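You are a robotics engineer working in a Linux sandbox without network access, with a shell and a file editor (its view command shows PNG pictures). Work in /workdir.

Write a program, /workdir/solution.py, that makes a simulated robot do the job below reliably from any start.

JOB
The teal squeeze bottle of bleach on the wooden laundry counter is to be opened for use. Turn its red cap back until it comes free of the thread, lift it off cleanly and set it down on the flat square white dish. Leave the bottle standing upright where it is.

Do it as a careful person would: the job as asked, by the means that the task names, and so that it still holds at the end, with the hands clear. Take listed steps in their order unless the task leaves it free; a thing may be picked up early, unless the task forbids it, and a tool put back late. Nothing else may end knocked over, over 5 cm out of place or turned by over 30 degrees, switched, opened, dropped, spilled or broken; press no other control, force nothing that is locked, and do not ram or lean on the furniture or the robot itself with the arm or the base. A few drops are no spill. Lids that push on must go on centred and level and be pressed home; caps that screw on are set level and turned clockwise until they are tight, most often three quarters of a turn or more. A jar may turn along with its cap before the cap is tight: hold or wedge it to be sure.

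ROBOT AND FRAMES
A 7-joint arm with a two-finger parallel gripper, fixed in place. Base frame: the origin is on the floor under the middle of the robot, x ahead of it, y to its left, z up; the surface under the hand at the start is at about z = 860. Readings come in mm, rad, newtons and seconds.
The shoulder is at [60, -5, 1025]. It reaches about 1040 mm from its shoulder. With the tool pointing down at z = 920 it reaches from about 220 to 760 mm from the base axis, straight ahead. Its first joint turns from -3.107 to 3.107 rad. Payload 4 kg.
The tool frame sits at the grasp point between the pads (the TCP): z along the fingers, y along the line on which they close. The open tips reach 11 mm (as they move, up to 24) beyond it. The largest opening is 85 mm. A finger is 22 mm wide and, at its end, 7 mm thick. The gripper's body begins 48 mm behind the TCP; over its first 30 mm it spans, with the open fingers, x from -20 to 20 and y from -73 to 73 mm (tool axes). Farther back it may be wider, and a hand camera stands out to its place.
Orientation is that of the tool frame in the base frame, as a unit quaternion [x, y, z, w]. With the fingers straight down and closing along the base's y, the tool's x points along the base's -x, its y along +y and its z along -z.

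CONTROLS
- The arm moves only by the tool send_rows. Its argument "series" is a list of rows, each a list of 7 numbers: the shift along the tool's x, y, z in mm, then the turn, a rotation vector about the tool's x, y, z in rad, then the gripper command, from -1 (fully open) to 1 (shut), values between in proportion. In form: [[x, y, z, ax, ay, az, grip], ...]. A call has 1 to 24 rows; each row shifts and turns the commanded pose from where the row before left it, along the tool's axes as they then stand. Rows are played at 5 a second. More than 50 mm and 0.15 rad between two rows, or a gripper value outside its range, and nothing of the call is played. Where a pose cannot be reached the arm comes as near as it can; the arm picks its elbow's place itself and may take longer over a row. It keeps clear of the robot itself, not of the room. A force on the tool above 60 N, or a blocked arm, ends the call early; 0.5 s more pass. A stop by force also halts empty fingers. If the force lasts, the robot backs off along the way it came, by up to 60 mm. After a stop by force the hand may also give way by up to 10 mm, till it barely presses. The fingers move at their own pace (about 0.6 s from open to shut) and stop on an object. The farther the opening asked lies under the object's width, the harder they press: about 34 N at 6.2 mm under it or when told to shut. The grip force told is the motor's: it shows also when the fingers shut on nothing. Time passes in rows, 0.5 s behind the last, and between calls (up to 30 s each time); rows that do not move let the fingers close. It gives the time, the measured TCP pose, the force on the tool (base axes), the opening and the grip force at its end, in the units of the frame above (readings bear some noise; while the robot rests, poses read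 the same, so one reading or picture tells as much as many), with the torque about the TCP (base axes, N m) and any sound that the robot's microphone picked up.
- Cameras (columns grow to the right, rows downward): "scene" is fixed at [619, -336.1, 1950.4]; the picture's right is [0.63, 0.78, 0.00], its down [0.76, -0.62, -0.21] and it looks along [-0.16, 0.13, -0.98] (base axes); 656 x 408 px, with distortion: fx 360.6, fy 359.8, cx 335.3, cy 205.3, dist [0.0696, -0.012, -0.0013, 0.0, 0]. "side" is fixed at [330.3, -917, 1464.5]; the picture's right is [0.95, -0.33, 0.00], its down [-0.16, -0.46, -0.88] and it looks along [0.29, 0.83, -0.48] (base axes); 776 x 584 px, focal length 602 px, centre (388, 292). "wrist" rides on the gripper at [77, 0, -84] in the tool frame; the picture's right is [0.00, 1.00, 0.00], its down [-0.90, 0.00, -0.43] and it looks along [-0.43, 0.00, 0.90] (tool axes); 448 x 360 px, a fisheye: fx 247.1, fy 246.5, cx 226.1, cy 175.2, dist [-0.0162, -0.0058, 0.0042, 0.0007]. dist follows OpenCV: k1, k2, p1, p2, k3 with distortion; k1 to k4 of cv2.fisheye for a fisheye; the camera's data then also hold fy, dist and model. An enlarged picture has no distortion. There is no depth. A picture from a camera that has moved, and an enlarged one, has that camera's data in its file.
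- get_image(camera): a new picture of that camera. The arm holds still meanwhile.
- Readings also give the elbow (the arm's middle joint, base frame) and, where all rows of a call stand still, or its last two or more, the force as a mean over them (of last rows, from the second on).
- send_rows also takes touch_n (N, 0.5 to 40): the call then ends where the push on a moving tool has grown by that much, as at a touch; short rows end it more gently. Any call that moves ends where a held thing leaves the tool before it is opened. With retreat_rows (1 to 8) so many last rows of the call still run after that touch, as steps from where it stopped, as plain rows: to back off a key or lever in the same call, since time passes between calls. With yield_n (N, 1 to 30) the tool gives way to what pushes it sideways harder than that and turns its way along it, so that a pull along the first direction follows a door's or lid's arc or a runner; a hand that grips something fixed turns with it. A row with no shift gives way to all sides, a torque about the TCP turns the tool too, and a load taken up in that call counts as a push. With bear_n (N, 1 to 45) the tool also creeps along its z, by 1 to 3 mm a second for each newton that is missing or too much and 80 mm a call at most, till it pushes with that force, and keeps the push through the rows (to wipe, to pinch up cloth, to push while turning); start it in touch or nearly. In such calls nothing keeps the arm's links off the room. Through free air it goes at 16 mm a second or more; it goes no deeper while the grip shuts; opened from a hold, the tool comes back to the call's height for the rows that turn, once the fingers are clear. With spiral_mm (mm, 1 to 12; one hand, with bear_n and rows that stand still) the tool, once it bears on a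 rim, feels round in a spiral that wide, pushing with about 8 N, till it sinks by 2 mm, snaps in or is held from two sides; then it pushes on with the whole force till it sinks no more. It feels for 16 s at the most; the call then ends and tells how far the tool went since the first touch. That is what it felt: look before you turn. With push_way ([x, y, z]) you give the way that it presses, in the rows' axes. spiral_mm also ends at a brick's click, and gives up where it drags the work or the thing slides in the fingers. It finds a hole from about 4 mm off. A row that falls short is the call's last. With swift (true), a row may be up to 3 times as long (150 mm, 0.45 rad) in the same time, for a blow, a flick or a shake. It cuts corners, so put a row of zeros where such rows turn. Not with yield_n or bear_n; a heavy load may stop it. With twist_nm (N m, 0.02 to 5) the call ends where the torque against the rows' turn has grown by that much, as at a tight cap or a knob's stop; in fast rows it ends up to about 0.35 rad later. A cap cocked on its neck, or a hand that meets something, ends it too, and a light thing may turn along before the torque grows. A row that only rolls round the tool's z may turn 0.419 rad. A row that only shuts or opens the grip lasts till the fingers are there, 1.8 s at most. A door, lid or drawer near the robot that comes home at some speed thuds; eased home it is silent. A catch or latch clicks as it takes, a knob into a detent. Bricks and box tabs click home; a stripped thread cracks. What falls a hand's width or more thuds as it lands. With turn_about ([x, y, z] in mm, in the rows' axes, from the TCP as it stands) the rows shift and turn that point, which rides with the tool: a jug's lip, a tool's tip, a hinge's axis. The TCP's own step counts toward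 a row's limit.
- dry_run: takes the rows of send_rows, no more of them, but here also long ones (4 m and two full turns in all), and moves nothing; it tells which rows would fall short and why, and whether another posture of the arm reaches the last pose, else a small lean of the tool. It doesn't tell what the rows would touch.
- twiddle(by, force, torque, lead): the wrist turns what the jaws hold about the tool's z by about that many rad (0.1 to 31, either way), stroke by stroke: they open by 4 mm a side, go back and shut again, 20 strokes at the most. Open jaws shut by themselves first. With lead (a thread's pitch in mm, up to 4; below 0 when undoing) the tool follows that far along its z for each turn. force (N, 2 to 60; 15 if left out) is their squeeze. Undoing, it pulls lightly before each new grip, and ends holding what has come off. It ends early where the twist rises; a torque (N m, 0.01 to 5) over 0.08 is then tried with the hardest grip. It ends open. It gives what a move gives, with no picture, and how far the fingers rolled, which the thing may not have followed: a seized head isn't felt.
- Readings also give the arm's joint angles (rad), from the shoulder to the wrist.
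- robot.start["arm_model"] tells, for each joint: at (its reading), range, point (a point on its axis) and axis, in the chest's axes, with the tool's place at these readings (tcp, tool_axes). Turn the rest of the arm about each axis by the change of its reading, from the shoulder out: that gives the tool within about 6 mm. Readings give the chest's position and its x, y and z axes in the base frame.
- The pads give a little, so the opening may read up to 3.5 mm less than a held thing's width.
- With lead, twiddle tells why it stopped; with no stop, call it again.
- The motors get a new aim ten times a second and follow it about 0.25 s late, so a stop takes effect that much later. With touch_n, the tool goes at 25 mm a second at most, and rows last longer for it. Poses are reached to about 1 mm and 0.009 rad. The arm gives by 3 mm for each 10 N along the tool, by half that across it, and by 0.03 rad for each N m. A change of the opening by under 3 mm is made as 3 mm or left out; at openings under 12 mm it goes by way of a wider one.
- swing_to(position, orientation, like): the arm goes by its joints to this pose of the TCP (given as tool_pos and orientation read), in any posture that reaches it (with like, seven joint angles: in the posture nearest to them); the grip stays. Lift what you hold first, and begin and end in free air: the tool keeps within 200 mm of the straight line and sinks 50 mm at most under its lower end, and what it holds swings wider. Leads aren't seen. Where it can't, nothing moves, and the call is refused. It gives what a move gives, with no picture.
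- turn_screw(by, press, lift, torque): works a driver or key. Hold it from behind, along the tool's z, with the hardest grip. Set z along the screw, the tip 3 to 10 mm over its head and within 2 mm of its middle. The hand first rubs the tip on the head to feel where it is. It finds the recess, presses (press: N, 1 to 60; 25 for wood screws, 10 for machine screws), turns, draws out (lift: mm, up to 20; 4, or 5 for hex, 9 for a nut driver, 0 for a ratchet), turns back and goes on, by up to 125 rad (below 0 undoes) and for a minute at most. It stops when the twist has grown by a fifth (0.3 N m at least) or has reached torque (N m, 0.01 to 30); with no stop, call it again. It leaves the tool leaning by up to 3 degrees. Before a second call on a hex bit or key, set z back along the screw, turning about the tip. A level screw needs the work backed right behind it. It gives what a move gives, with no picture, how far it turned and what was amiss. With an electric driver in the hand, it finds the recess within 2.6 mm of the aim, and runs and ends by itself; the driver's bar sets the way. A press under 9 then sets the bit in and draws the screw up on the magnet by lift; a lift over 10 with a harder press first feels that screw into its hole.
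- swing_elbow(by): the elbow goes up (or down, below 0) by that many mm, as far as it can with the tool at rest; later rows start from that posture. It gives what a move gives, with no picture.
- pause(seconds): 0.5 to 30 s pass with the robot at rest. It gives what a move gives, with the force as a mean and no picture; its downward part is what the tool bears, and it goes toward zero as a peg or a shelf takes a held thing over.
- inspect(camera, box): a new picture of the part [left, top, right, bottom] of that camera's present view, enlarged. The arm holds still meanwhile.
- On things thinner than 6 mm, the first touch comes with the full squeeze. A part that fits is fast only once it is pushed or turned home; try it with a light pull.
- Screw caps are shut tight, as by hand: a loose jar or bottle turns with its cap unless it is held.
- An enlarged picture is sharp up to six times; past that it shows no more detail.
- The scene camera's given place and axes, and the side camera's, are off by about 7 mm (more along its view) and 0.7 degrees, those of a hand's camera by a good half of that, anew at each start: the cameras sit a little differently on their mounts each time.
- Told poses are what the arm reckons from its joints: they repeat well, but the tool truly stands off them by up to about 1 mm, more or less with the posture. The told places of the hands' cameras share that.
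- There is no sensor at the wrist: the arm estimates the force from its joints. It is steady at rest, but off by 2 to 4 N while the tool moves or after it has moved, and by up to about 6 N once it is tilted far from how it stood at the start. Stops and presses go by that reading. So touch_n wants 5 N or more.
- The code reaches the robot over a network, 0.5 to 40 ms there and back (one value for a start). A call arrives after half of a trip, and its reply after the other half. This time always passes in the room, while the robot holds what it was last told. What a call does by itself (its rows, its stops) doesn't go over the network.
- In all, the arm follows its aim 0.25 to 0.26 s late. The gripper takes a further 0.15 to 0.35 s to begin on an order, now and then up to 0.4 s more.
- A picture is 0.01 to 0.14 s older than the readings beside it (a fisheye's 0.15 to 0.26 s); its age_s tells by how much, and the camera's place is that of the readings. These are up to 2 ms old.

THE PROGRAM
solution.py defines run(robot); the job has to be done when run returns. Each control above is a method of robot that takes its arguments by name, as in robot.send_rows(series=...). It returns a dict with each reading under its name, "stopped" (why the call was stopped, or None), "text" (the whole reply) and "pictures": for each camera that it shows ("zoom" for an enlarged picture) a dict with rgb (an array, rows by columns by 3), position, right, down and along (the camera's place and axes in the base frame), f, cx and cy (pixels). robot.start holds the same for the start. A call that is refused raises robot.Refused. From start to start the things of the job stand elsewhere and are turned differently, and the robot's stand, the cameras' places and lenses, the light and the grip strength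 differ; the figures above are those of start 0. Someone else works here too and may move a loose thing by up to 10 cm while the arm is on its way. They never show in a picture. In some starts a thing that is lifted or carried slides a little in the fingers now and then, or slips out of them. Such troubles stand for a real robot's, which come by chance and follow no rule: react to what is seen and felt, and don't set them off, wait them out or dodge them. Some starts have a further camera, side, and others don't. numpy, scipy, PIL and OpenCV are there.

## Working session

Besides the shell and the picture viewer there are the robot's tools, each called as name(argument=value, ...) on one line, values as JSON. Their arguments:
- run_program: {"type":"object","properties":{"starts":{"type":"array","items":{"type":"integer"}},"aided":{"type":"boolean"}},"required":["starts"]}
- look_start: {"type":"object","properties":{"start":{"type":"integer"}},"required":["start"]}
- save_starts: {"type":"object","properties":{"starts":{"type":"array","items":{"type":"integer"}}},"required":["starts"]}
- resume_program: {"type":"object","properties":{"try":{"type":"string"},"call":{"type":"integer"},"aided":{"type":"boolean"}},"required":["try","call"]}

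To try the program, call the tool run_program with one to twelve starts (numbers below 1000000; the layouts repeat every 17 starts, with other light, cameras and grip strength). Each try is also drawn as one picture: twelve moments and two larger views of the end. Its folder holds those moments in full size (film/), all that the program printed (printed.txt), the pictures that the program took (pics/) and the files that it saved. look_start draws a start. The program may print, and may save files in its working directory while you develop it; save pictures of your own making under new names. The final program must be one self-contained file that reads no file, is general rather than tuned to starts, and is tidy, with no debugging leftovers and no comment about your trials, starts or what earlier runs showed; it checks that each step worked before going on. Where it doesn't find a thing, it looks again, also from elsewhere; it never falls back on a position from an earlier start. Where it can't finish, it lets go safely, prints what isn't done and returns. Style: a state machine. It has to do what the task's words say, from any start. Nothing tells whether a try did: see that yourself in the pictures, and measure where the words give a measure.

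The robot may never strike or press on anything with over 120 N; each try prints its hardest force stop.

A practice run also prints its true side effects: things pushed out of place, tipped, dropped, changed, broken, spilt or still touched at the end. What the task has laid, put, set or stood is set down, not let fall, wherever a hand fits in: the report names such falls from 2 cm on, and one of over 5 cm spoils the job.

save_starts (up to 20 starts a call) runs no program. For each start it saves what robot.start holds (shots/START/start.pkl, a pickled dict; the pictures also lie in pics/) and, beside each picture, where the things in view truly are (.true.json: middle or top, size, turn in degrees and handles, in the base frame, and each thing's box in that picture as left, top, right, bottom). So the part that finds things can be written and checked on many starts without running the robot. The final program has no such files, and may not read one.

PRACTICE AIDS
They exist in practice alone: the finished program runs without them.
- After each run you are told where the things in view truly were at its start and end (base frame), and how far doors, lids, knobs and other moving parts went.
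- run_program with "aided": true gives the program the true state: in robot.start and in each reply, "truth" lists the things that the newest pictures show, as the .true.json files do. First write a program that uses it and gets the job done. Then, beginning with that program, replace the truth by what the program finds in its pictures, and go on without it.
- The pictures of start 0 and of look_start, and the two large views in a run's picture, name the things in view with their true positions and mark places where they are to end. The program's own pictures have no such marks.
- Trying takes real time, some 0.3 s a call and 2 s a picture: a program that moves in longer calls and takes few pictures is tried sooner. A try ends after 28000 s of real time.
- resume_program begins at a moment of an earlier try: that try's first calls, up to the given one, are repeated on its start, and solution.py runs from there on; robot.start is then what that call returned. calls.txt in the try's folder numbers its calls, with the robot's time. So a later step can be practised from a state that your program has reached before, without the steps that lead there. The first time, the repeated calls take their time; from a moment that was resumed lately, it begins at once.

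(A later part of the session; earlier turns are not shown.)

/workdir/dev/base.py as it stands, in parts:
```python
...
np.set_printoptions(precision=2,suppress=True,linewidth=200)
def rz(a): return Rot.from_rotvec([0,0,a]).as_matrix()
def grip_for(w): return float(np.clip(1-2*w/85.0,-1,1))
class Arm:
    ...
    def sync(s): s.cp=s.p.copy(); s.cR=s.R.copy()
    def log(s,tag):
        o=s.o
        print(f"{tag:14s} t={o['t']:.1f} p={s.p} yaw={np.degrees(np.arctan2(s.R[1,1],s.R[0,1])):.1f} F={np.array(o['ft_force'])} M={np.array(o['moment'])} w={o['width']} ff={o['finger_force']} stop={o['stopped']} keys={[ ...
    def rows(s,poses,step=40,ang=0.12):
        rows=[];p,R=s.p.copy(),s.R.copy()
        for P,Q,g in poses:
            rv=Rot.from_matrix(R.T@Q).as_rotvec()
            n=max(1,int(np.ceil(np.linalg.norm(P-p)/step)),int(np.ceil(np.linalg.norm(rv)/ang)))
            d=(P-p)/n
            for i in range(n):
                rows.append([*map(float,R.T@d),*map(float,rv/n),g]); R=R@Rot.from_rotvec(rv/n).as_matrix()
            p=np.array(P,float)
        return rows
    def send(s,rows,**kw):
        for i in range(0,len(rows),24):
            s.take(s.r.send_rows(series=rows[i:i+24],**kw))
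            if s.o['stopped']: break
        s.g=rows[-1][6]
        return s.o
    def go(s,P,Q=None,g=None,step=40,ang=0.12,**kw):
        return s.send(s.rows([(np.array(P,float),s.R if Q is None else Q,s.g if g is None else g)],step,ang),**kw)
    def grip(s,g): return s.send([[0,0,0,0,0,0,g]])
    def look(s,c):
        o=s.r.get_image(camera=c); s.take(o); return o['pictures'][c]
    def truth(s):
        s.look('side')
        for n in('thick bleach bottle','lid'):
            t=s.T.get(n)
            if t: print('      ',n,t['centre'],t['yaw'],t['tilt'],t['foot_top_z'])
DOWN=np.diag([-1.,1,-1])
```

```bash
cd /workdir; cat runs/003_start5/printed.txt | cut -c1-200 | head -70; cat runs/003_start5/calls.txt | head; ls runs/003_start5 runs/003_start5/*/
```

```text
dict_keys(['stopped', 'text', 'taken', 'truth', 'pictures']) taken
above          t=2.7 p=[ 523.2 -137.8 1199.9] yaw=32.8 F=[-0.6  2.8  1.7] M=[-0.5  -0.18 -0.15] w=85.1 ff=0.0 stop=None keys=[]
t: 2.7
tool_pos: [523.2, -137.8, 1199.9]
orientation: [0.479, 0.878, -0.001, -0.003]
ft_force: [-0.6, 2.8, 1.7]
moment: [-0.5, -0.18, -0.15]
width: 85.1
finger_force: 0.0
joint angles: [-0.19, 0.468, 0.227, 0.754, -0.106, 1.934, 2.499]
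elbow: [245.9, -42.0, 1400.0]
joints allow a turn about the tool's z of: [5.76, -0.698]
chest position: [0.2, -0.0, 1024.7]
chest axes: [[1.0, -0.0001, 0.0], [0.0001, 1.0, 0.0], [0.0, 0.0, 1.0]]
dict_keys([])
above          t=3.4 p=[ 524.2 -136.  1200.8] yaw=32.8 F=[-0.9  0.7  0.8] M=[-0.24 -0.36 -0.23] w=85.1 ff=0.0 stop=None keys=[]
down           t=5.0 p=[ 523.9 -136.8 1117.9] yaw=32.8 F=[-1.2 -0.4  2.3] M=[-0.05 -0.42  0.02] w=85.1 ff=0.0 stop=None keys=[]
grip           t=7.0 p=[ 523.3 -136.8 1116.9] yaw=32.8 F=[ 0.2 -0.6  1.4] M=[ 0.09 -0.17  0.  ] w=35.0 ff=29.8 stop=None keys=[]
t: 7.0
tool_pos: [523.3, -136.8, 1116.9]
orientation: [0.479, 0.878, 0.001, 0.0]
ft_force: [0.2, -0.6, 1.4]
mean force: [-0.2, -0.56, 1.58]
moment: [0.09, -0.17, 0.0]
width: 35.0
finger_force: 29.8
joint angles: [-0.173, 0.412, 0.202, 1.11, -0.082, 1.625, 2.498]
elbow: [226.1, -35.1, 1410.2]
joints allow a turn about the tool's z of: [6.109, -0.698]
chest position: [0.2, -0.0, 1024.7]
chest axes: [[1.0, 0.0, 0.0], [0.0, 1.0, 0.0], [0.0, 0.0, 1.0]]
       thick bleach bottle [524.0, -137.0, 991.0] 99.0 0 [860.0, 1123.0]
       lid [524.0, -137.0, 1112.0] 99.0 0 [1098.0, 1127.0]
turn           t=8.0 p=[ 523.6 -137.3 1117. ] yaw=38.2 F=[ 0.3 -0.2  2.3] M=[ 0.11 -0.13 -0.11] w=35.0 ff=29.7 stop=None keys=[]
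       thick bleach bottle [524.0, -137.0, 992.0] 105.0 0 [860.0, 1123.0]
       lid [524.0, -137.0, 1113.0] 105.0 0 [1099.0, 1127.0]
turn           t=8.9 p=[ 523.5 -137.2 1117. ] yaw=43.9 F=[-0.9 -0.1  1.4] M=[ 0.04 -0.34 -0.21] w=35.0 ff=29.5 stop=None keys=[]
turn           t=9.8 p=[ 523.7 -137.2 1117. ] yaw=49.5 F=[ 0.4  2.  -0.6] M=[-0.35 -0.15 -0.25] w=35.0 ff=30.3 stop=None keys=[]
turn           t=10.8 p=[ 523.6 -137.9 1116.8] yaw=55.6 F=[-1.1 -0.9 -0.8] M=[ 0.1  -0.39 -0.16] w=35.0 ff=30.0 stop=None keys=[]
       thick bleach bottle [524.0, -138.0, 991.0] 122.0 0 [860.0, 1123.0]
       lid [524.0, -138.0, 1113.0] 122.0 0 [1098.0, 1127.0]
turn           t=11.7 p=[ 523.8 -137.6 1116.8] yaw=61.0 F=[-1.  -2.   0.6] M=[ 0.46 -0.4  -0.14] w=35.0 ff=29.9 stop=None keys=[]
turn           t=12.6 p=[ 524.  -137.  1116.9] yaw=66.7 F=[-0.6 -0.1  0.3] M=[ 0.09 -0.25 -0.07] w=35.0 ff=29.6 stop=None keys=[]
turn           t=13.6 p=[ 523.9 -137.  1116.9] yaw=72.5 F=[-0.5  1.   0.2] M=[-0.02 -0.28 -0.05] w=35.0 ff=29.8 stop=None keys=[]
       thick bleach bottle [524.0, -137.0, 991.0] 139.0 0 [860.0, 1123.0]
       lid [524.0, -137.0, 1112.0] 139.0 0 [1098.0, 1127.0]
turn           t=14.5 p=[ 523.7 -136.7 1116.9] yaw=78.1 F=[-0.1  0.7 -0.2] M=[-0.04 -0.27  0.03] w=35.0 ff=29.6 stop=None keys=[]
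turn           t=15.4 p=[ 523.8 -136.7 1116.8] yaw=83.8 F=[0.2 0.3 0.3] M=[ 0.02 -0.2   0.1 ] w=35.0 ff=30.3 stop=None keys=[]
turn           t=16.3 p=[ 523.9 -137.1 1116.8] yaw=89.7 F=[-1.7  0.9  1.5] M=[-0.08 -0.21  0.02] w=35.0 ff=30.2 stop=None keys=[]
       thick bleach bottle [524.0, -137.0, 992.0] 156.0 0 [860.0, 1123.0]
       lid [524.0, -137.0, 1113.0] 156.0 0 [1098.0, 1127.0]
t: 16.3
tool_pos: [523.9, -137.1, 1116.8]
orientation: [0.003, 1.0, 0.001, -0.002]
ft_force: [-1.7, 0.9, 1.5]
moment: [-0.08, -0.21, 0.02]
width: 35.0
finger_force: 30.2
joint angles: [-0.787, 0.588, -1.028, 1.073, 0.497, 1.719, 3.058]
elbow: [215.9, -168.0, 1377.9]
joints allow a turn about the tool's z of: [6.283, -0.349]
chest position: [0.2, -0.0, 1024.7]
chest axes: [[1.0, 0.0, 0.0], [0.0, 1.0, 0.0], [0.0, 0.0, 1.0]]
       thick bleach bottle [524.0, -137.0, 992.0] 156.0 0 [860.0, 1123.0]
       lid [524.0, -137.0, 1113.0] 156.0 0 [1098.0, 1127.0]
open           t=17.9 p=[ 524.  -137.1 1116.9] yaw=89.8 F=[-0.8  0.6  1.5] M=[-0.09 -0.23  0.01] w=84.7 ff=0.1 stop=None keys=[]
       thick bleach bottle [524.0, -137.0, 991.0] 156.0 0 [860.0, 1123.0]
       lid [524.0, -137.0, 1112.0] 156.0 0 [1098.0, 1126.0]
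       thick bleach bottle [524.0, -137.0, 991.0] 156.0 0 [860.0, 1123.0]
       lid [524.0, -137.0, 1112.0] 156.0 0 [1098.0, 1126.0]
1 0.1 s get_image
2 2.7 s send_rows
3 2.7 s get_image
4 3.4 s send_rows
5 5.0 s send_rows
6 5.0 s get_image
7 7.0 s send_rows
8 7.0 s get_image
9 7.0 s get_image
10 8.0 s send_rows
runs/003_start5:
calls.txt
film
film.png
pics
printed.txt
solution.py

runs/003_start5/film/:
00_0s.png
01_0s.png
02_7s.png
03_7s.png
04_7s.png
05_13s.png
06_13s.png
07_18s.png
08_18s.png
09_18s.png
10_19s.png
11_19s.png

runs/003_start5/pics/:
000_scene.json
000_scene.png
000_side.json
000_side.png
000_wrist.json
000_wrist.png
001_wrist.json
001_wrist.png
003_wrist.json
003_wrist.png
006_wrist.json
006_wrist.png
009_wrist.json
009_wrist.png
010_side.json
010_side.png
012_side.json
012_side.png
016_side.json
016_side.png
021_side.json
021_side.png
025_side.json
025_side.png
026_side.json
026_side.png
029_side.json
029_side.png
031_side.json
031_side.png
```

View /workdir/runs/003_start5/film.png

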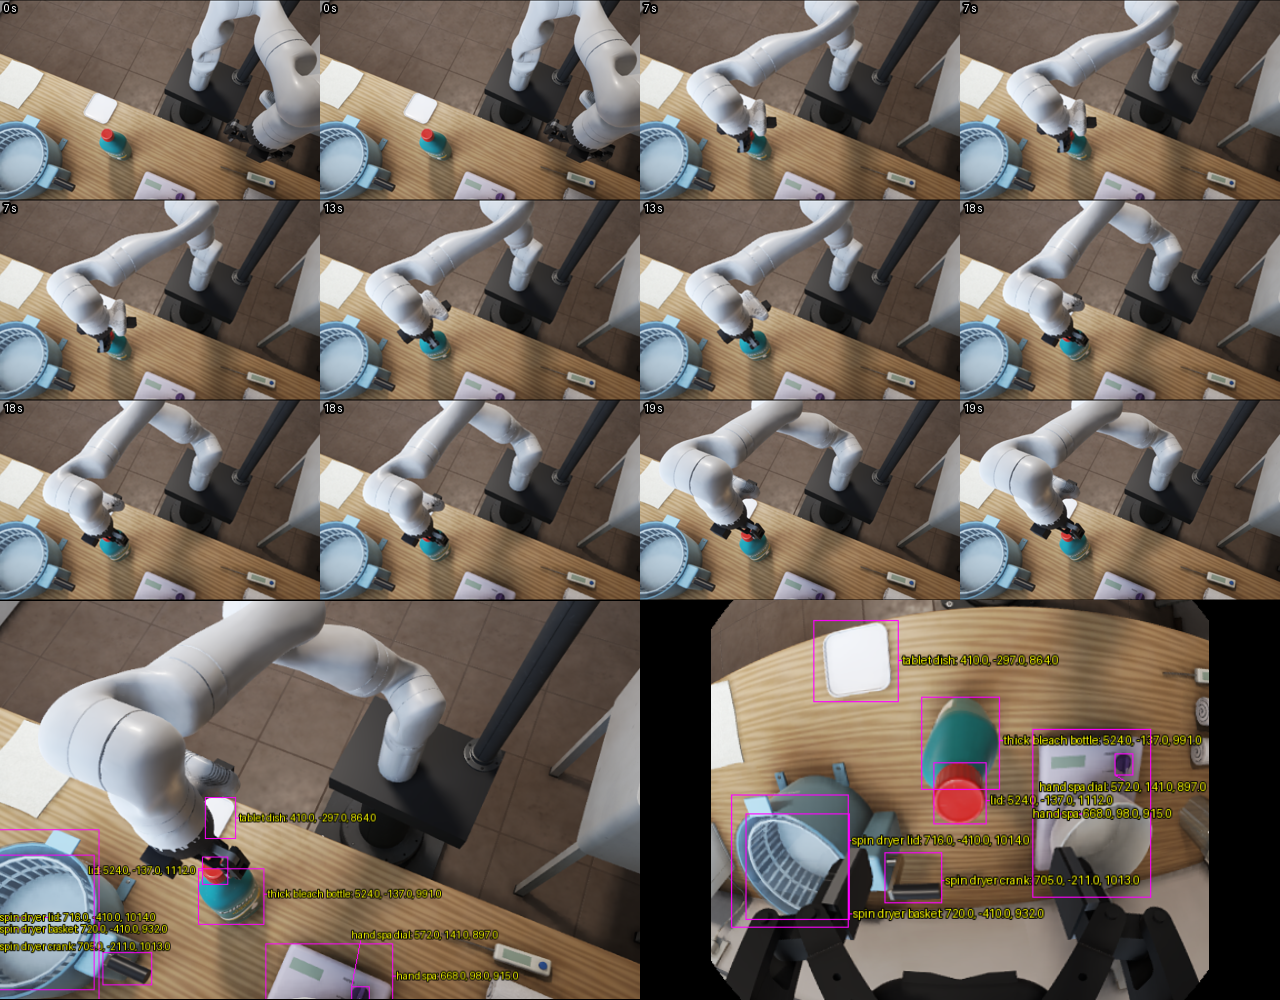

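```bash
cd /workdir; python3 - <<'EOF'
s=open('dev/base.py').read()
s=s.replace(""" keys={[k for k in o if 'sound' in k or 'heard' in k]}""",""" {[(k,o[k]) for k in o if k not in KNOWN]}""")
s=s.replace("def rz(a)","KNOWN={'stopped','text','t','tool_pos','orientation','ft_force','moment','width','finger_force','joint angles','elbow','chest position','chest axes','truth','pictures','mean force',\"joints allow a turn about the tool's z of\"}\ndef rz(a)")
open('dev/base.py','w').write(s)
EOF
cat > dev/e2.py <<'EOF'
def run(robot):
    a=Arm(robot)
    b=np.array(a.T['thick bleach bottle']['centre'])
    Q=rz(-2.5)@DOWN
    a.go([b[0],b[1],1200],Q); a.log('above')
    a.go([b[0],b[1],1200],Q); a.log('above')
    a.go([b[0],b[1],1112],Q,step=20); a.log('down')
    a.grip(1); a.log('grip')
    a.truth()
    for N in (10,15,20,25,30,35,40):
        a.send([[0,0,0,0,0,0,1]]*6+[[0,0,0,0,0,-0.04,1]]*4,bear_n=N); a.log(f'turn{N}'); 
        a.truth()
    print(a.o['text'])
    a.grip(-1); a.log('open'); a.truth()
    a.go([b[0],b[1],1200]); a.truth()
EOF
cat dev/base.py dev/e2.py > solution.py
```

```text
(no output)
```

run_program(starts=[5], aided=true)

```text
start 5: the program ran to its end; ended at 30 s after 23 calls; force stops 0; side effects: bleach was pushed out of place; picture: runs/004_start5/film.png
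truly, at the start (base frame, mm): thick bleach bottle middle [524.0, -137.0, 991.0], turned 99.0 degrees; tablet dish middle [410.0, -297.0, 864.0], turned 93.0 degrees; hand spa dial middle [572.0, 141.0, 897.0], turned to 0.0 degrees (shut 0.0, open 120.0); bath thermometer middle [387.0, 327.0, 868.0], turned -81.0 degrees; rolled face cloth middle [451.0, 412.0, 886.0]; thermometer button middle [373.0, 410.0, 878.0], slid to -0.0 (shut 0.0, open 3.0); lid middle [524.0, -137.0, 1112.0], turned 99.0 degrees; rolled face cloth middle [536.0, 419.0, 886.0]
truly, at the end (base frame, mm): thick bleach bottle middle [525.0, -136.0, 991.0], turned 149.0 degrees; tablet dish middle [410.0, -297.0, 864.0], turned 93.0 degrees; lid middle [525.0, -136.0, 1112.0], turned 149.0 degrees; spin dryer crank middle [705.0, -211.0, 1013.0], turned to 0.0 degrees (shut 0.0, open 360.0); spin dryer lid middle [716.0, -410.0, 1014.0], turned to -0.0 degrees (shut 0.0, open 95.0); hand spa dial middle [572.0, 141.0, 897.0], turned to 0.0 degrees (shut 0.0, open 120.0); hand spa middle [668.0, 98.0, 915.0], turned -86.0 degrees; spin dryer basket middle [720.0, -410.0, 932.0], turned to 0.0 degrees (shut 0.0, open 360.0)
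truly, parts that move: hand spa dial turns from 0 (shut) to 120 (open) degrees: 0 at the start, 0 to 0 on the way, 0 at the end; thermometer button slides from 0 (shut) to 3 (open) mm: -0 at the start, -0 to -0 on the way, -0 at the end; spin dryer crank turns from 0 (shut) to 360 (open) degrees: 0 at the start, 0 to 0 on the way, 0 at the end; spin dryer lid turns from 0 (shut) to 95 (open) degrees: -0 at the start, -0 to -0 on the way, -0 at the end; spin dryer basket turns from 0 (shut) to 360 (open) degrees: 0 at the start, 0 to 0 on the way, 0 at the end
tle [525.0, -138.0, 991.0] 108.0 0 [860.0, 1123.0]
       lid [525.0, -138.0, 1112.0] 108.0 0 [1098.0, 1127.0]
turn15         t=13.4 p=[ 524.5 -137.1 1112.1] yaw=-35.1 F=[ 0.4  1.2 14.4] M=[ 0.09 -0.16 -0.25] w=35.3 ff=29.7 stop=None []
       thick bleach bottle [525.0, -138.0, 991.0] 117.0 0 [860.0, 1123.0]
       lid [525.0, -137.0, 1112.0] 117.0 0 [1098.0, 1127.0]
turn20         t=16.0 p=[ 524.1 -137.  1112. ] yaw=-25.8 F=[ 1.   1.2 20.9] M=[ 0.34  0.06 -0.17] w=35.3 ff=29.5 stop=None []
       thick bleach bottle [525.0, -137.0, 991.0] 126.0 0 [860.0, 1123.0]
       lid [525.0, -137.0, 1112.0] 126.0 0 [1098.0, 1127.0]
turn25         t=18.5 p=[ 525.  -136.6 1111.8] yaw=-17.1 F=[-0.7  0.3 25.1] M=[ 0.64 -0.15 -0.36] w=35.3 ff=30.3 stop=None []
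       thick bleach bottle [525.0, -137.0, 991.0] 134.0 0 [860.0, 1123.0]
       lid [525.0, -137.0, 1112.0] 134.0 0 [1098.0, 1127.0]
turn30         t=21.1 p=[ 524.7 -136.7 1110.4] yaw=-7.5 F=[-2.1  2.1 29.8] M=[ 0.13 -0.2  -0.15] w=35.3 ff=29.3 stop=None []
       thick bleach bottle [525.0, -137.0, 991.0] 140.0 0 [860.0, 1123.0]
       lid [525.0, -137.0, 1112.0] 140.0 0 [1098.0, 1126.0]
turn35         t=23.6 p=[ 524.9 -137.3 1106.6] yaw=1.1 F=[-0.9  1.5 32.2] M=[-0.13 -0.17 -0.14] w=35.0 ff=29.9 stop=None []
       thick bleach bottle [525.0, -137.0, 991.0] 142.0 0 [860.0, 1123.0]
       lid [525.0, -137.0, 1112.0] 142.0 0 [1098.0, 1126.0]
turn40         t=26.2 p=[ 524.6 -136.6 1104.6] yaw=10.3 F=[-1.5  3.4 39.3] M=[-0.14  0.35 -0.37] w=35.0 ff=29.6 stop=None []
       thick bleach bottle [525.0, -136.0, 991.0] 149.0 0 [860.0, 1123.0]
       lid [525.0, -136.0, 1112.0] 149.0 0 [1098.0, 1126.0]
t: 26.2
tool_pos: [524.6, -136.6, 1104.6]
orientation: [0.641, 0.768, 0.004, 0.007]
ft_force: [-1.5, 3.4, 39.3]
moment: [-0.14, 0.35, -0.37]
width: 35.0
finger_force: 29.6
joint angles: [-0.187, 0.405, 0.173, 1.162, -0.072, 1.566, 2.096]
elbow: [223.0, -36.1, 1411.1]
joints allow a turn about the tool's z of: [5.934, -1.047]
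chest position: [-0.5, 0.3, 1025.1]
chest axes: [[1.0, 0.0, 0.0007], [0.0, 1.0, -0.0002], [-0.0007, 0.0002, 1.0]]
open           t=28.4 p=[ 524.9 -136.5 1104.6] yaw=10.3 F=[ 0.3  0.4 -0.1] M=[-0.18 -0.17 -0.13] w=85.1 ff=0.0 stop=None []
       thick bleach bottle [525.0, -136.0, 991.0] 149.0 0 [860.0, 1123.0]
       lid [525.0, -136.0, 1112.0] 149.0 0 [1098.0, 1126.0]
       thick bleach bottle [525.0, -136.0, 991.0] 149.0 0 [860.0, 1123.0]
       lid [525.0, -136.0, 1112.0] 149.0 0 [1098.0, 1126.0]
```

```bash
cd /workdir; cat > dev/e3.py <<'EOF'
def run(robot):
    a=Arm(robot)
    b=np.array(a.T['thick bleach bottle']['centre'])
    Q=rz(-2.8)@DOWN
    g=grip_for(24)
    a.go([b[0],b[1],1200],Q,g); a.log('above')
    a.go([b[0],b[1],1160],Q,step=10); a.log('above')
    a.go([b[0],b[1],1140],Q,step=2,touch_n=6); a.log('touch')
    a.truth(); a.look('wrist')
    for N in (20,30,45,45):
        a.send([[0,0,0,0,0,0,g]]*6+[[0,0,0,0,0,-0.04,g]]*4,bear_n=N); a.log(f'turn{N}'); 
        a.truth()
    for i in range(3):
        a.send([[0,0,1.2,0,0,0,g]]); a.log('push')
        a.send([[0,0,0,0,0,-0.04,g]]*4); a.log('turn'); a.truth()
    a.go([b[0],b[1],1200]); a.truth()
EOF
cat dev/base.py dev/e3.py > solution.py
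```

```text
(no output)
```

run_program(starts=[5], aided=true)

```text
start 5: the program ran to its end; ended at 31 s after 24 calls; force stops 0; side effects: bleach was pushed out of place; picture: runs/005_start5/film.png
truly, at the start (base frame, mm): thick bleach bottle middle [524.0, -137.0, 991.0], turned 99.0 degrees; tablet dish middle [410.0, -297.0, 864.0], turned 93.0 degrees; hand spa dial middle [572.0, 141.0, 897.0], turned to 0.0 degrees (shut 0.0, open 120.0); bath thermometer middle [387.0, 327.0, 868.0], turned -81.0 degrees; rolled face cloth middle [451.0, 412.0, 886.0]; thermometer button middle [373.0, 410.0, 878.0], slid to -0.0 (shut 0.0, open 3.0); lid middle [524.0, -137.0, 1112.0], turned 99.0 degrees; rolled face cloth middle [536.0, 419.0, 886.0]
truly, at the end (base frame, mm): thick bleach bottle middle [529.0, -143.0, 992.0], turned 133.0 degrees; tablet dish middle [410.0, -297.0, 864.0], turned 93.0 degrees; lid middle [529.0, -143.0, 1113.0], turned 155.0 degrees; spin dryer crank middle [705.0, -211.0, 1013.0], turned to 0.0 degrees (shut 0.0, open 360.0); spin dryer lid middle [716.0, -410.0, 1014.0], turned to -0.0 degrees (shut 0.0, open 95.0); hand spa dial middle [572.0, 141.0, 897.0], turned to 0.0 degrees (shut 0.0, open 120.0); hand spa middle [668.0, 98.0, 915.0], turned -86.0 degrees; spin dryer basket middle [720.0, -410.0, 932.0], turned to 0.0 degrees (shut 0.0, open 360.0)
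truly, parts that move: hand spa dial turns from 0 (shut) to 120 (open) degrees: 0 at the start, 0 to 0 on the way, 0 at the end; thermometer button slides from 0 (shut) to 3 (open) mm: -0 at the start, -0 to -0 on the way, -0 at the end; spin dryer crank turns from 0 (shut) to 360 (open) degrees: 0 at the start, 0 to 0 on the way, 0 at the end; spin dryer lid turns from 0 (shut) to 95 (open) degrees: -0 at the start, -0 to -0 on the way, -0 at the end; spin dryer basket turns from 0 (shut) to 360 (open) degrees: 0 at the start, 0 to 0 on the way, 0 at the end
's line, as far along as the tool got")]
       thick bleach bottle [524.0, -137.0, 991.0] 99.0 0 [860.0, 1123.0]
       lid [524.0, -137.0, 1112.0] 99.0 0 [1098.0, 1127.0]
turn20         t=11.6 p=[ 523.3 -136.9 1150. ] yaw=-61.8 F=[-1.9 -1.5 18.7] M=[ 0.35 -0.24 -0.26] w=23.9 ff=0.9 stop=None []
       thick bleach bottle [523.0, -138.0, 991.0] 106.0 0 [860.0, 1123.0]
       lid [523.0, -138.0, 1112.0] 106.0 0 [1098.0, 1126.0]
turn30         t=14.9 p=[ 523.4 -137.8 1150.1] yaw=-52.4 F=[-1.8  0.7 27.9] M=[-0.01  0.06 -0.24] w=21.7 ff=0.0 stop=None []
       thick bleach bottle [523.0, -140.0, 991.0] 114.0 0 [860.0, 1123.0]
       lid [523.0, -140.0, 1112.0] 114.0 0 [1098.0, 1126.0]
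turn45         t=18.3 p=[ 522.2 -138.2 1149.2] yaw=-43.7 F=[-5.5  0.5 45.1] M=[-0.02 -0.22 -0.32] w=23.2 ff=6.8 stop=None []
       thick bleach bottle [524.0, -142.0, 991.0] 119.0 0 [860.0, 1123.0]
       lid [524.0, -142.0, 1112.0] 121.0 0 [1098.0, 1126.0]
turn45         t=22.5 p=[ 523.3 -139.4 1148.7] yaw=-34.3 F=[-4.  -1.7 43.1] M=[-0.39 -0.45 -0.35] w=27.0 ff=8.1 stop=None []
       thick bleach bottle [526.0, -143.0, 991.0] 127.0 0 [860.0, 1123.0]
       lid [526.0, -143.0, 1112.0] 130.0 0 [1098.0, 1126.0]
push           t=24.2 p=[ 523.3 -139.3 1147.8] yaw=-34.2 F=[-2.3 -3.2 43.7] M=[-0.29 -0.39 -0.26] w=29.6 ff=10.8 stop=None []
turn           t=26.0 p=[ 524.3 -139.4 1147.9] yaw=-25.4 F=[ 0.6 -2.7 45.5] M=[-0.26 -0.31 -0.41] w=29.3 ff=11.7 stop=None []
       thick bleach bottle [528.0, -143.0, 991.0] 132.0 0 [860.0, 1123.0]
       lid [528.0, -143.0, 1112.0] 137.0 0 [1098.0, 1127.0]
push           t=26.8 p=[ 524.3 -139.5 1147.8] yaw=-25.4 F=[ 0.5 -2.7 46.7] M=[-0.26 -0.3  -0.4 ] w=29.6 ff=11.7 stop=None []
turn           t=28.1 p=[ 524.1 -139.9 1147.9] yaw=-16.7 F=[-2.3 -2.4 45.8] M=[-0.24 -0.48 -0.33] w=29.6 ff=11.5 stop=None []
       thick bleach bottle [528.0, -143.0, 991.0] 132.0 0 [860.0, 1123.0]
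       lid [528.0, -143.0, 1113.0] 146.0 0 [1099.0, 1127.0]
push           t=28.8 p=[ 523.9 -139.9 1147.8] yaw=-16.7 F=[-2.3 -3.4 47.1] M=[-0.24 -0.57 -0.28] w=29.6 ff=11.8 stop=None []
turn           t=30.1 p=[ 524.  -140.4 1147.8] yaw=-7.2 F=[-0.2 -3.5 47.6] M=[-0.31 -0.5  -0.31] w=29.6 ff=12.0 stop=None []
       thick bleach bottle [529.0, -143.0, 991.0] 133.0 0 [860.0, 1123.0]
       lid [529.0, -143.0, 1113.0] 155.0 0 [1099.0, 1127.0]
       thick bleach bottle [529.0, -143.0, 992.0] 133.0 0 [860.0, 1123.0]
       lid [529.0, -143.0, 1113.0] 155.0 0 [1099.0, 1127.0]
```

```bash
cd /workdir; cat $(ls -d runs/* | tail -1)/printed.txt | cut -c1-220
```

```text
above          t=5.4 p=[ 522.8 -138.1 1200.1] yaw=-70.7 F=[0.1 0.4 1.3] M=[-0.06  0.02 -0.07] w=23.6 ff=0.0 stop=None []
above          t=6.9 p=[ 523.9 -136.6 1160.2] yaw=-70.0 F=[-0.2  0.6  1.1] M=[-0.19 -0.2   0.09] w=23.6 ff=0.0 stop=None []
touch          t=9.1 p=[ 524.7 -135.9 1150.5] yaw=-70.5 F=[-0.9 -0.1  4. ] M=[-0.04 -0.38  0.01] w=23.6 ff=0.1 stop=stopped in row 8: the force on the tool changed by as much as was asked; the commanded pose now lies on 
       thick bleach bottle [524.0, -137.0, 991.0] 99.0 0 [860.0, 1123.0]
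       lid [524.0, -137.0, 1112.0] 99.0 0 [1098.0, 1127.0]
turn20         t=11.6 p=[ 523.3 -136.9 1150. ] yaw=-61.8 F=[-1.9 -1.5 18.7] M=[ 0.35 -0.24 -0.26] w=23.9 ff=0.9 stop=None []
       thick bleach bottle [523.0, -138.0, 991.0] 106.0 0 [860.0, 1123.0]
       lid [523.0, -138.0, 1112.0] 106.0 0 [1098.0, 1126.0]
turn30         t=14.9 p=[ 523.4 -137.8 1150.1] yaw=-52.4 F=[-1.8  0.7 27.9] M=[-0.01  0.06 -0.24] w=21.7 ff=0.0 stop=None []
       thick bleach bottle [523.0, -140.0, 991.0] 114.0 0 [860.0, 1123.0]
       lid [523.0, -140.0, 1112.0] 114.0 0 [1098.0, 1126.0]
turn45         t=18.3 p=[ 522.2 -138.2 1149.2] yaw=-43.7 F=[-5.5  0.5 45.1] M=[-0.02 -0.22 -0.32] w=23.2 ff=6.8 stop=None []
       thick bleach bottle [524.0, -142.0, 991.0] 119.0 0 [860.0, 1123.0]
       lid [524.0, -142.0, 1112.0] 121.0 0 [1098.0, 1126.0]
turn45         t=22.5 p=[ 523.3 -139.4 1148.7] yaw=-34.3 F=[-4.  -1.7 43.1] M=[-0.39 -0.45 -0.35] w=27.0 ff=8.1 stop=None []
       thick bleach bottle [526.0, -143.0, 991.0] 127.0 0 [860.0, 1123.0]
       lid [526.0, -143.0, 1112.0] 130.0 0 [1098.0, 1126.0]
push           t=24.2 p=[ 523.3 -139.3 1147.8] yaw=-34.2 F=[-2.3 -3.2 43.7] M=[-0.29 -0.39 -0.26] w=29.6 ff=10.8 stop=None []
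turn           t=26.0 p=[ 524.3 -139.4 1147.9] yaw=-25.4 F=[ 0.6 -2.7 45.5] M=[-0.26 -0.31 -0.41] w=29.3 ff=11.7 stop=None []
       thick bleach bottle [528.0, -143.0, 991.0] 132.0 0 [860.0, 1123.0]
       lid [528.0, -143.0, 1112.0] 137.0 0 [1098.0, 1127.0]
push           t=26.8 p=[ 524.3 -139.5 1147.8] yaw=-25.4 F=[ 0.5 -2.7 46.7] M=[-0.26 -0.3  -0.4 ] w=29.6 ff=11.7 stop=None []
turn           t=28.1 p=[ 524.1 -139.9 1147.9] yaw=-16.7 F=[-2.3 -2.4 45.8] M=[-0.24 -0.48 -0.33] w=29.6 ff=11.5 stop=None []
       thick bleach bottle [528.0, -143.0, 991.0] 132.0 0 [860.0, 1123.0]
       lid [528.0, -143.0, 1113.0] 146.0 0 [1099.0, 1127.0]
push           t=28.8 p=[ 523.9 -139.9 1147.8] yaw=-16.7 F=[-2.3 -3.4 47.1] M=[-0.24 -0.57 -0.28] w=29.6 ff=11.8 stop=None []
turn           t=30.1 p=[ 524.  -140.4 1147.8] yaw=-7.2 F=[-0.2 -3.5 47.6] M=[-0.31 -0.5  -0.31] w=29.6 ff=12.0 stop=None []
       thick bleach bottle [529.0, -143.0, 991.0] 133.0 0 [860.0, 1123.0]
       lid [529.0, -143.0, 1113.0] 155.0 0 [1099.0, 1127.0]
       thick bleach bottle [529.0, -143.0, 992.0] 133.0 0 [860.0, 1123.0]
       lid [529.0, -143.0, 1113.0] 155.0 0 [1099.0, 1127.0]
```

```bash
cd /workdir; python3 - <<'EOF'
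s=open('dev/base.py').read()
s=s[:s.index("    def log(")]+'''    def log(s,tag):
        o=s.o; b=s.T.get('thick bleach bottle'); l=s.T.get('lid')
        tr=''
        if b: tr+=f" B={b['centre']} y{b['yaw']:.0f} t{b['tilt']}"
        if b and l: tr+=f" rel={(l['yaw']-b['yaw'])%360:.0f} L={l['centre']}"
        print(f"{tag:9s} t={o['t']:.1f} p={s.p} yaw={np.degrees(np.arctan2(s.R[1,1],s.R[0,1])):.1f} F={np.array(o['ft_force'])} Mz={o['moment'][2]} w={o['width']} ff={o['finger_force']}{tr} {(o['stopped'] or '')[:60]} {[(k,o[k]) for k in o if k not in KNOWN] or ''}")
'''+s[s.index("    def rows("):]
open('dev/base.py','w').write(s)
EOF
cat > dev/e4.py <<'EOF'
def run(robot):
    a=Arm(robot)
    b=np.array(a.T['thick bleach bottle']['centre'])
    az=np.arctan2(b[1],b[0]-60)
    Q=rz(az-1.5)@DOWN
    g=grip_for(18)
    a.go([b[0],b[1],1200],Q,g); a.look('wrist')
    a.go([b[0],b[1],1160],Q,step=10); a.log('above')
    a.go([b[0],b[1],1140],Q,step=2,touch_n=6); a.log('touch')
    a.send([[0,0,0,0,0,0,g]]*6,bear_n=40); a.log('bear')
    for N in (45,50,54,57,57):
        for k in range(6):
            e=N-a.o['ft_force'][2]
            if e<1: break
            a.send([[0,0,min(e*0.3,2),0,0,0,g]]+[[0,0,0,0,0,0,g]]*2); a.log(f' push{min(e*0.3,2):.1f}')
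        a.send([[0,0,0,0,0,-0.04,g]]*4); a.log(f'turn{N}')
    a.go([b[0],b[1],1200],step=10); a.log('up'); a.truth()
EOF
cat dev/base.py dev/e4.py > solution.py
```

```text
(no output)
```

run_program(starts=[5,6,10], aided=true)

```text
start 5: the program ran to its end; ended at 53 s after 37 calls; force stops 0; side effects: bleach was pushed out of place; bleach/cap is still touched; picture: runs/006_start5/film.png
truly, at the start (base frame, mm): thick bleach bottle middle [524.0, -137.0, 991.0], turned 99.0 degrees; tablet dish middle [410.0, -297.0, 864.0], turned 93.0 degrees; hand spa dial middle [572.0, 141.0, 897.0], turned to 0.0 degrees (shut 0.0, open 120.0); bath thermometer middle [387.0, 327.0, 868.0], turned -81.0 degrees; rolled face cloth middle [451.0, 412.0, 886.0]; thermometer button middle [373.0, 410.0, 878.0], slid to -0.0 (shut 0.0, open 3.0); lid middle [524.0, -137.0, 1112.0], turned 99.0 degrees; rolled face cloth middle [536.0, 419.0, 886.0]
truly, at the end (base frame, mm): thick bleach bottle middle [527.0, -135.0, 991.0], turned 143.0 degrees; tablet dish middle [410.0, -297.0, 864.0], turned 93.0 degrees; lid middle [527.0, -135.0, 1112.0], turned 143.0 degrees; spin dryer crank middle [705.0, -211.0, 1013.0], turned to 0.0 degrees (shut 0.0, open 360.0); spin dryer lid middle [716.0, -410.0, 1014.0], turned to -0.0 degrees (shut 0.0, open 95.0); hand spa dial middle [572.0, 141.0, 897.0], turned to 0.0 degrees (shut 0.0, open 120.0); hand spa middle [668.0, 98.0, 915.0], turned -86.0 degrees; spin dryer basket middle [720.0, -410.0, 932.0], turned to 0.0 degrees (shut 0.0, open 360.0)
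truly, parts that move: hand spa dial turns from 0 (shut) to 120 (open) degrees: 0 at the start, 0 to 0 on the way, 0 at the end; thermometer button slides from 0 (shut) to 3 (open) mm: -0 at the start, -0 to -0 on the way, -0 at the end; spin dryer crank turns from 0 (shut) to 360 (open) degrees: 0 at the start, 0 to 0 on the way, 0 at the end; spin dryer lid turns from 0 (shut) to 95 (open) degrees: -0 at the start, -0 to -0 on the way, -0 at the end; spin dryer basket turns from 0 (shut) to 360 (open) degrees: 0 at the start, 0 to 0 on the way, 0 at the end
-137.7 1112.5] yaw=15.0 F=[ 0.5 -0.5  8.3] Mz=0.05 w=87.0 ff=1.3 B=[530.0, -138.0, 992.0] y125 t1 rel=0 L=[528.0, -137.0, 1113.0]  
 push2.0  t=37.9 p=[ 525.2 -137.9 1112.1] yaw=15.0 F=[ 1.  -1.1 10.5] Mz=0.01 w=87.8 ff=1.0 B=[530.0, -138.0, 992.0] y125 t1 rel=0 L=[529.0, -137.0, 1113.0]  
 push2.0  t=39.0 p=[ 524.8 -137.6 1112.1] yaw=15.0 F=[ 1.7 -1.3 12.4] Mz=-0.03 w=87.8 ff=1.2 B=[530.0, -138.0, 992.0] y125 t1 rel=0 L=[529.0, -137.0, 1113.0]  
 push2.0  t=40.1 p=[ 525.2 -137.4 1111.1] yaw=15.0 F=[ 0.9 -1.  14.6] Mz=-0.02 w=87.8 ff=0.1 B=[530.0, -138.0, 992.0] y125 t1 rel=0 L=[528.0, -137.0, 1113.0]  
 push2.0  t=41.2 p=[ 525.6 -137.5 1109.9] yaw=15.0 F=[ 1.8 -1.4 16.1] Mz=-0.06 w=87.8 ff=0.0 B=[530.0, -138.0, 992.0] y125 t1 rel=0 L=[528.0, -137.0, 1113.0]  
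turn57    t=42.5 p=[ 525.6 -136.5 1109.6] yaw=24.4 F=[ 2.2  0.3 16.1] Mz=-0.17 w=87.0 ff=0.0 B=[529.0, -135.0, 992.0] y134 t1 rel=0 L=[528.0, -136.0, 1113.0]  
 push2.0  t=43.6 p=[ 526.  -136.4 1108.7] yaw=24.5 F=[ 1.3  0.8 18.6] Mz=-0.06 w=87.8 ff=0.1 B=[529.0, -135.0, 992.0] y134 t1 rel=0 L=[528.0, -136.0, 1113.0]  
 push2.0  t=44.8 p=[ 526.1 -136.  1108.6] yaw=24.5 F=[ 0.9  0.3 21.5] Mz=-0.1 w=87.8 ff=0.0 B=[529.0, -135.0, 992.0] y134 t1 rel=0 L=[528.0, -135.0, 1113.0]  
 push2.0  t=45.9 p=[ 527.1 -135.8 1108.3] yaw=24.5 F=[ 1.7  0.7 23.9] Mz=-0.1 w=87.8 ff=0.0 B=[530.0, -135.0, 992.0] y134 t1 rel=0 L=[529.0, -135.0, 1113.0]  
 push2.0  t=47.0 p=[ 527.6 -135.8 1107.5] yaw=24.7 F=[ 1.7  1.1 26.5] Mz=-0.06 w=87.8 ff=0.1 B=[530.0, -134.0, 992.0] y134 t0 rel=0 L=[529.0, -135.0, 1113.0]  
 push2.0  t=48.1 p=[ 527.2 -135.6 1107.1] yaw=24.6 F=[ 2.3  0.4 28.2] Mz=-0.03 w=87.8 ff=0.1 B=[530.0, -134.0, 992.0] y134 t0 rel=0 L=[529.0, -135.0, 1113.0]  
 push2.0  t=49.2 p=[ 527.8 -135.4 1106.4] yaw=24.6 F=[ 2.6  1.5 29.4] Mz=-0.06 w=87.8 ff=0.1 B=[530.0, -134.0, 992.0] y134 t0 rel=0 L=[530.0, -134.0, 1113.0]  
turn57    t=50.6 p=[ 525.5 -135.7 1105.6] yaw=33.3 F=[ 1.6  2.  27.2] Mz=-0.26 w=87.8 ff=0.1 B=[527.0, -135.0, 991.0] y142 t0 rel=1 L=[527.0, -135.0, 1112.0]  
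up        t=52.6 p=[ 525.3 -136.3 1148.7] yaw=34.0 F=[-0.3  0.3  6.6] Mz=-0.2 w=16.7 ff=0.0 B=[527.0, -135.0, 991.0] y143 t0 rel=0 L=[527.0, -135.0, 1112.0] stopped in row 6: the held thing left the tool; the commande [('stopped in row 6', 'the held thing left the tool; the commanded pose is now the measured one')]
       thick bleach bottle [527.0, -135.0, 991.0] 143.0 0 [860.0, 1123.0]
       lid [527.0, -135.0, 1112.0] 143.0 0 [1098.0, 1126.0]

start 6: the program ran to its end; ended at 27 s after 21 calls; force stops 0; side effects: none; picture: runs/006_start6/film.png
truly, at the start (base frame, mm): thick bleach bottle middle [521.0, 177.0, 991.0], turned 91.0 degrees; tablet dish middle [316.0, 228.0, 864.0], turned -146.0 degrees; lid middle [521.0, 177.0, 1112.0], turned 91.0 degrees; spin dryer crank middle [639.0, 325.0, 1013.0], turned to 0.0 degrees (shut 0.0, open 360.0)
truly, at the end (base frame, mm): thick bleach bottle middle [521.0, 182.0, 991.0], turned 101.0 degrees; tablet dish middle [316.0, 228.0, 864.0], turned -146.0 degrees; lid middle [521.0, 182.0, 1113.0], turned 134.0 degrees; spin dryer crank middle [639.0, 325.0, 1013.0], turned to 0.0 degrees (shut 0.0, open 360.0); spin dryer lid middle [785.0, 190.0, 1014.0], turned to -0.0 degrees (shut 0.0, open 95.0); spin dryer basket middle [788.0, 193.0, 932.0], turned to 0.0 degrees (shut 0.0, open 360.0)
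truly, parts that move: spin dryer crank turns from 0 (shut) to 360 (open) degrees: 0 at the start, 0 to 0 on the way, 0 at the end; spin dryer lid turns from 0 (shut) to 95 (open) degrees: -0 at the start, -0 to -0 on the way, -0 at the end; spin dryer basket turns from 0 (shut) to 360 (open) degrees: 0 at the start, 0 to 0 on the way, 0 at the end
push0.6  t=10.7 p=[ 519.7  177.  1150.2] yaw=24.8 F=[ 3.3 -4.5 44.6] Mz=-0.08 w=16.8 ff=6.6 B=[521.0, 177.0, 992.0] y91 t0 rel=0 L=[520.0, 178.0, 1113.0]  
turn45    t=12.1 p=[ 519.5  179.6 1149.9] yaw=33.8 F=[ 3.5  1.5 43.2] Mz=-0.16 w=17.2 ff=8.2 B=[521.0, 181.0, 992.0] y100 t0 rel=0 L=[521.0, 181.0, 1112.0]  
 push2.0  t=13.2 p=[ 519.7  179.5 1149.8] yaw=33.8 F=[ 2.6  0.3 47.2] Mz=-0.14 w=17.2 ff=8.4 B=[521.0, 181.0, 991.0] y100 t0 rel=0 L=[521.0, 181.0, 1112.0]  
 push0.8  t=14.3 p=[ 519.6  179.5 1149.8] yaw=33.8 F=[ 2.1  0.1 47.6] Mz=-0.13 w=17.2 ff=8.4 B=[521.0, 181.0, 991.0] y100 t0 rel=0 L=[521.0, 181.0, 1112.0]  
 push0.7  t=15.4 p=[ 519.6  179.4 1149.8] yaw=33.7 F=[ 2.5 -0.1 49. ] Mz=-0.14 w=17.6 ff=9.1 B=[521.0, 181.0, 991.0] y100 t0 rel=0 L=[521.0, 181.0, 1112.0]  
 push0.3  t=16.5 p=[ 519.5  179.4 1149.8] yaw=33.7 F=[ 2.2  0.  49.3] Mz=-0.15 w=17.6 ff=9.7 B=[521.0, 181.0, 991.0] y100 t0 rel=0 L=[521.0, 181.0, 1112.0]  
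turn50    t=17.8 p=[ 518.9  179.7 1149.9] yaw=42.0 F=[ 1.9  0.2 48.5] Mz=-0.26 w=17.2 ff=8.3 B=[521.0, 182.0, 991.0] y101 t0 rel=4 L=[521.0, 182.0, 1112.0]  
 push1.6  t=18.9 p=[ 518.7  179.7 1149.9] yaw=42.1 F=[ 2.6 -0.5 52.7] Mz=-0.25 w=17.6 ff=9.5 B=[521.0, 182.0, 991.0] y101 t0 rel=4 L=[521.0, 182.0, 1112.0]  
 push0.4  t=20.0 p=[ 518.7  179.7 1149.9] yaw=42.1 F=[ 2.5 -0.5 52.7] Mz=-0.24 w=17.6 ff=9.3 B=[521.0, 182.0, 991.0] y101 t0 rel=4 L=[521.0, 182.0, 1112.0]  
 push0.4  t=21.1 p=[ 518.6  179.8 1149.8] yaw=42.2 F=[ 3.1 -1.  54.7] Mz=-0.2 w=17.6 ff=9.3 B=[521.0, 182.0, 991.0] y101 t0 rel=5 L=[521.0, 182.0, 1112.0]  
turn54    t=22.4 p=[ 519.   179.5 1149.9] yaw=51.5 F=[ 3.2 -1.4 56.5] Mz=-0.25 w=17.6 ff=9.1 B=[521.0, 182.0, 991.0] y101 t0 rel=14 L=[521.0, 182.0, 1113.0]  
turn57    t=23.7 p=[ 519.3  179.5 1150.1] yaw=60.8 F=[ 3.4  0.8 56.4] Mz=-0.14 w=17.2 ff=8.2 B=[521.0, 182.0, 992.0] y101 t0 rel=23 L=[521.0, 182.0, 1113.0]  
turn57    t=25.1 p=[ 519.6  179.4 1149.9] yaw=70.3 F=[ 4.9 -1.2 55. ] Mz=0.06 w=17.2 ff=7.7 B=[521.0, 182.0, 992.0] y101 t0 rel=32 L=[521.0, 182.0, 1113.0]  
up        t=26.7 p=[ 523.2  175.9 1165.8] yaw=70.7 F=[-0.5  0.8  1.4] Mz=0.0 w=18.0 ff=0.0 B=[521.0, 182.0, 991.0] y101 t0 rel=33 L=[521.0, 182.0, 1113.0] stopped in row 6: the held thing left the tool; the commande [('stopped in row 6', 'the held thing left the tool; the commanded pose is now the measured one')]
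       thick bleach bottle [521.0, 182.0, 991.0] 101.0 0 [860.0, 1123.0]
       lid [521.0, 182.0, 1113.0] 134.0 0 [1099.0, 1127.0]

start 10: the program ran to its end; ended at 52 s after 38 calls; force stops 0; side effects: bleach was pushed out of place; bleach/cap is still touched; picture: runs/006_start10/film.png
truly, at the start (base frame, mm): thick bleach bottle middle [318.0, 382.0, 991.0], turned -56.0 degrees; tablet dish middle [79.0, 340.0, 864.0], turned -51.0 degrees; lid middle [318.0, 382.0, 1112.0], turned -56.0 degrees; spin dryer crank middle [293.0, 619.0, 1013.0], turned to 0.0 degrees (shut 0.0, open 360.0)
truly, at the end (base frame, mm): thick bleach bottle middle [317.0, 390.0, 992.0], turned -13.0 degrees; tablet dish middle [79.0, 340.0, 864.0], turned -51.0 degrees; lid middle [317.0, 392.0, 1113.0], turned -13.0 degrees; spin dryer crank middle [293.0, 619.0, 1013.0], turned to 0.0 degrees (shut 0.0, open 360.0); spin dryer lid middle [492.0, 610.0, 1014.0], turned to -0.0 degrees (shut 0.0, open 95.0); spin dryer basket middle [492.0, 614.0, 932.0], turned to 0.0 degrees (shut 0.0, open 360.0)
truly, parts that move: spin dryer crank turns from 0 (shut) to 360 (open) degrees: 0 at the start, 0 to 0 on the way, 0 at the end; spin dryer lid turns from 0 (shut) to 95 (open) degrees: -0 at the start, -0 to -0 on the way, -0 at the end; spin dryer basket turns from 0 (shut) to 360 (open) degrees: 0 at the start, 0 to 0 on the way, 0 at the end
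ush2.0  t=36.4 p=[ 318.1  383.  1112.8] yaw=87.3 F=[-0.6  3.3 12.9] Mz=-0.09 w=87.6 ff=0.8 B=[319.0, 388.0, 992.0] y-30 t1 rel=0 L=[318.0, 387.0, 1113.0]  
 push2.0  t=37.5 p=[ 317.8  382.6 1111.3] yaw=87.3 F=[-0.3  3.6 13.4] Mz=-0.04 w=87.6 ff=0.0 B=[319.0, 388.0, 992.0] y-30 t1 rel=0 L=[318.0, 386.0, 1113.0]  
 push2.0  t=38.7 p=[ 318.1  383.2 1110. ] yaw=87.3 F=[-0.5  3.2 15.2] Mz=0.05 w=87.6 ff=0.0 B=[319.0, 388.0, 992.0] y-30 t1 rel=0 L=[318.0, 385.0, 1113.0]  
 push2.0  t=39.8 p=[ 317.8  383.7 1109.3] yaw=87.3 F=[-0.3  3.4 17.5] Mz=-0.07 w=87.6 ff=0.0 B=[319.0, 388.0, 992.0] y-30 t1 rel=0 L=[318.0, 385.0, 1113.0]  
 push2.0  t=40.9 p=[ 317.9  383.6 1109.2] yaw=87.3 F=[-0.5  4.1 20.5] Mz=-0.08 w=87.6 ff=0.0 B=[319.0, 388.0, 992.0] y-30 t1 rel=0 L=[318.0, 385.0, 1113.0]  
turn57    t=42.2 p=[ 316.9  384.2 1108.6] yaw=96.3 F=[-1.7  4.8 20.3] Mz=-0.1 w=87.6 ff=0.2 B=[316.0, 387.0, 992.0] y-21 t1 rel=0 L=[317.0, 386.0, 1113.0]  
 push2.0  t=43.4 p=[ 316.3  384.4 1108.4] yaw=96.4 F=[-1.7  5.1 22.4] Mz=-0.1 w=87.6 ff=0.1 B=[316.0, 387.0, 992.0] y-21 t1 rel=0 L=[316.0, 386.0, 1113.0]  
 push2.0  t=44.6 p=[ 316.5  385.  1108. ] yaw=96.5 F=[-2.3  5.4 25.5] Mz=-0.21 w=87.6 ff=0.0 B=[316.0, 388.0, 992.0] y-21 t0 rel=0 L=[316.0, 387.0, 1113.0]  
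 push2.0  t=45.8 p=[ 316.4  385.  1107.2] yaw=96.7 F=[-1.7  5.8 26.5] Mz=-0.17 w=87.6 ff=0.0 B=[316.0, 388.0, 992.0] y-21 t0 rel=0 L=[316.0, 387.0, 1113.0]  
 push2.0  t=46.9 p=[ 316.4  385.6 1106.4] yaw=96.7 F=[-1.3  6.1 28. ] Mz=-0.02 w=87.6 ff=0.1 B=[316.0, 388.0, 992.0] y-21 t0 rel=0 L=[316.0, 388.0, 1113.0]  
 push2.0  t=48.0 p=[ 316.3  386.4 1105.5] yaw=96.6 F=[-1.2  6.5 30.1] Mz=-0.02 w=87.9 ff=0.1 B=[316.0, 389.0, 992.0] y-21 t0 rel=1 L=[316.0, 388.0, 1112.0]  
 push2.0  t=49.1 p=[ 316.3  386.6 1104.9] yaw=96.7 F=[-2.6  5.6 32.2] Mz=-0.02 w=87.9 ff=0.0 B=[316.0, 389.0, 991.0] y-21 t0 rel=1 L=[316.0, 389.0, 1112.0]  
turn57    t=50.5 p=[ 318.1  383.  1100.4] yaw=105.3 F=[-0.9  0.  23.9] Mz=-0.19 w=87.6 ff=0.0 B=[317.0, 387.0, 992.0] y-14 t0 rel=0 L=[317.0, 387.0, 1112.0]  
up        t=52.5 p=[ 318.1  382.2 1133.4] yaw=105.4 F=[-0.4 -0.5  7.9] Mz=-0.19 w=28.8 ff=14.4 B=[317.0, 390.0, 992.0] y-13 t1 rel=0 L=[317.0, 392.0, 1113.0] stopped in row 5: the held thing left the tool; the commande [('stopped in row 5', 'the held thing left the tool; the commanded pose is now the measured one')]
       thick bleach bottle [317.0, 390.0, 992.0] -13.0 1 [860.0, 1124.0]
       lid [317.0, 392.0, 1113.0] -13.0 1 [1099.0, 1127.0]
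```

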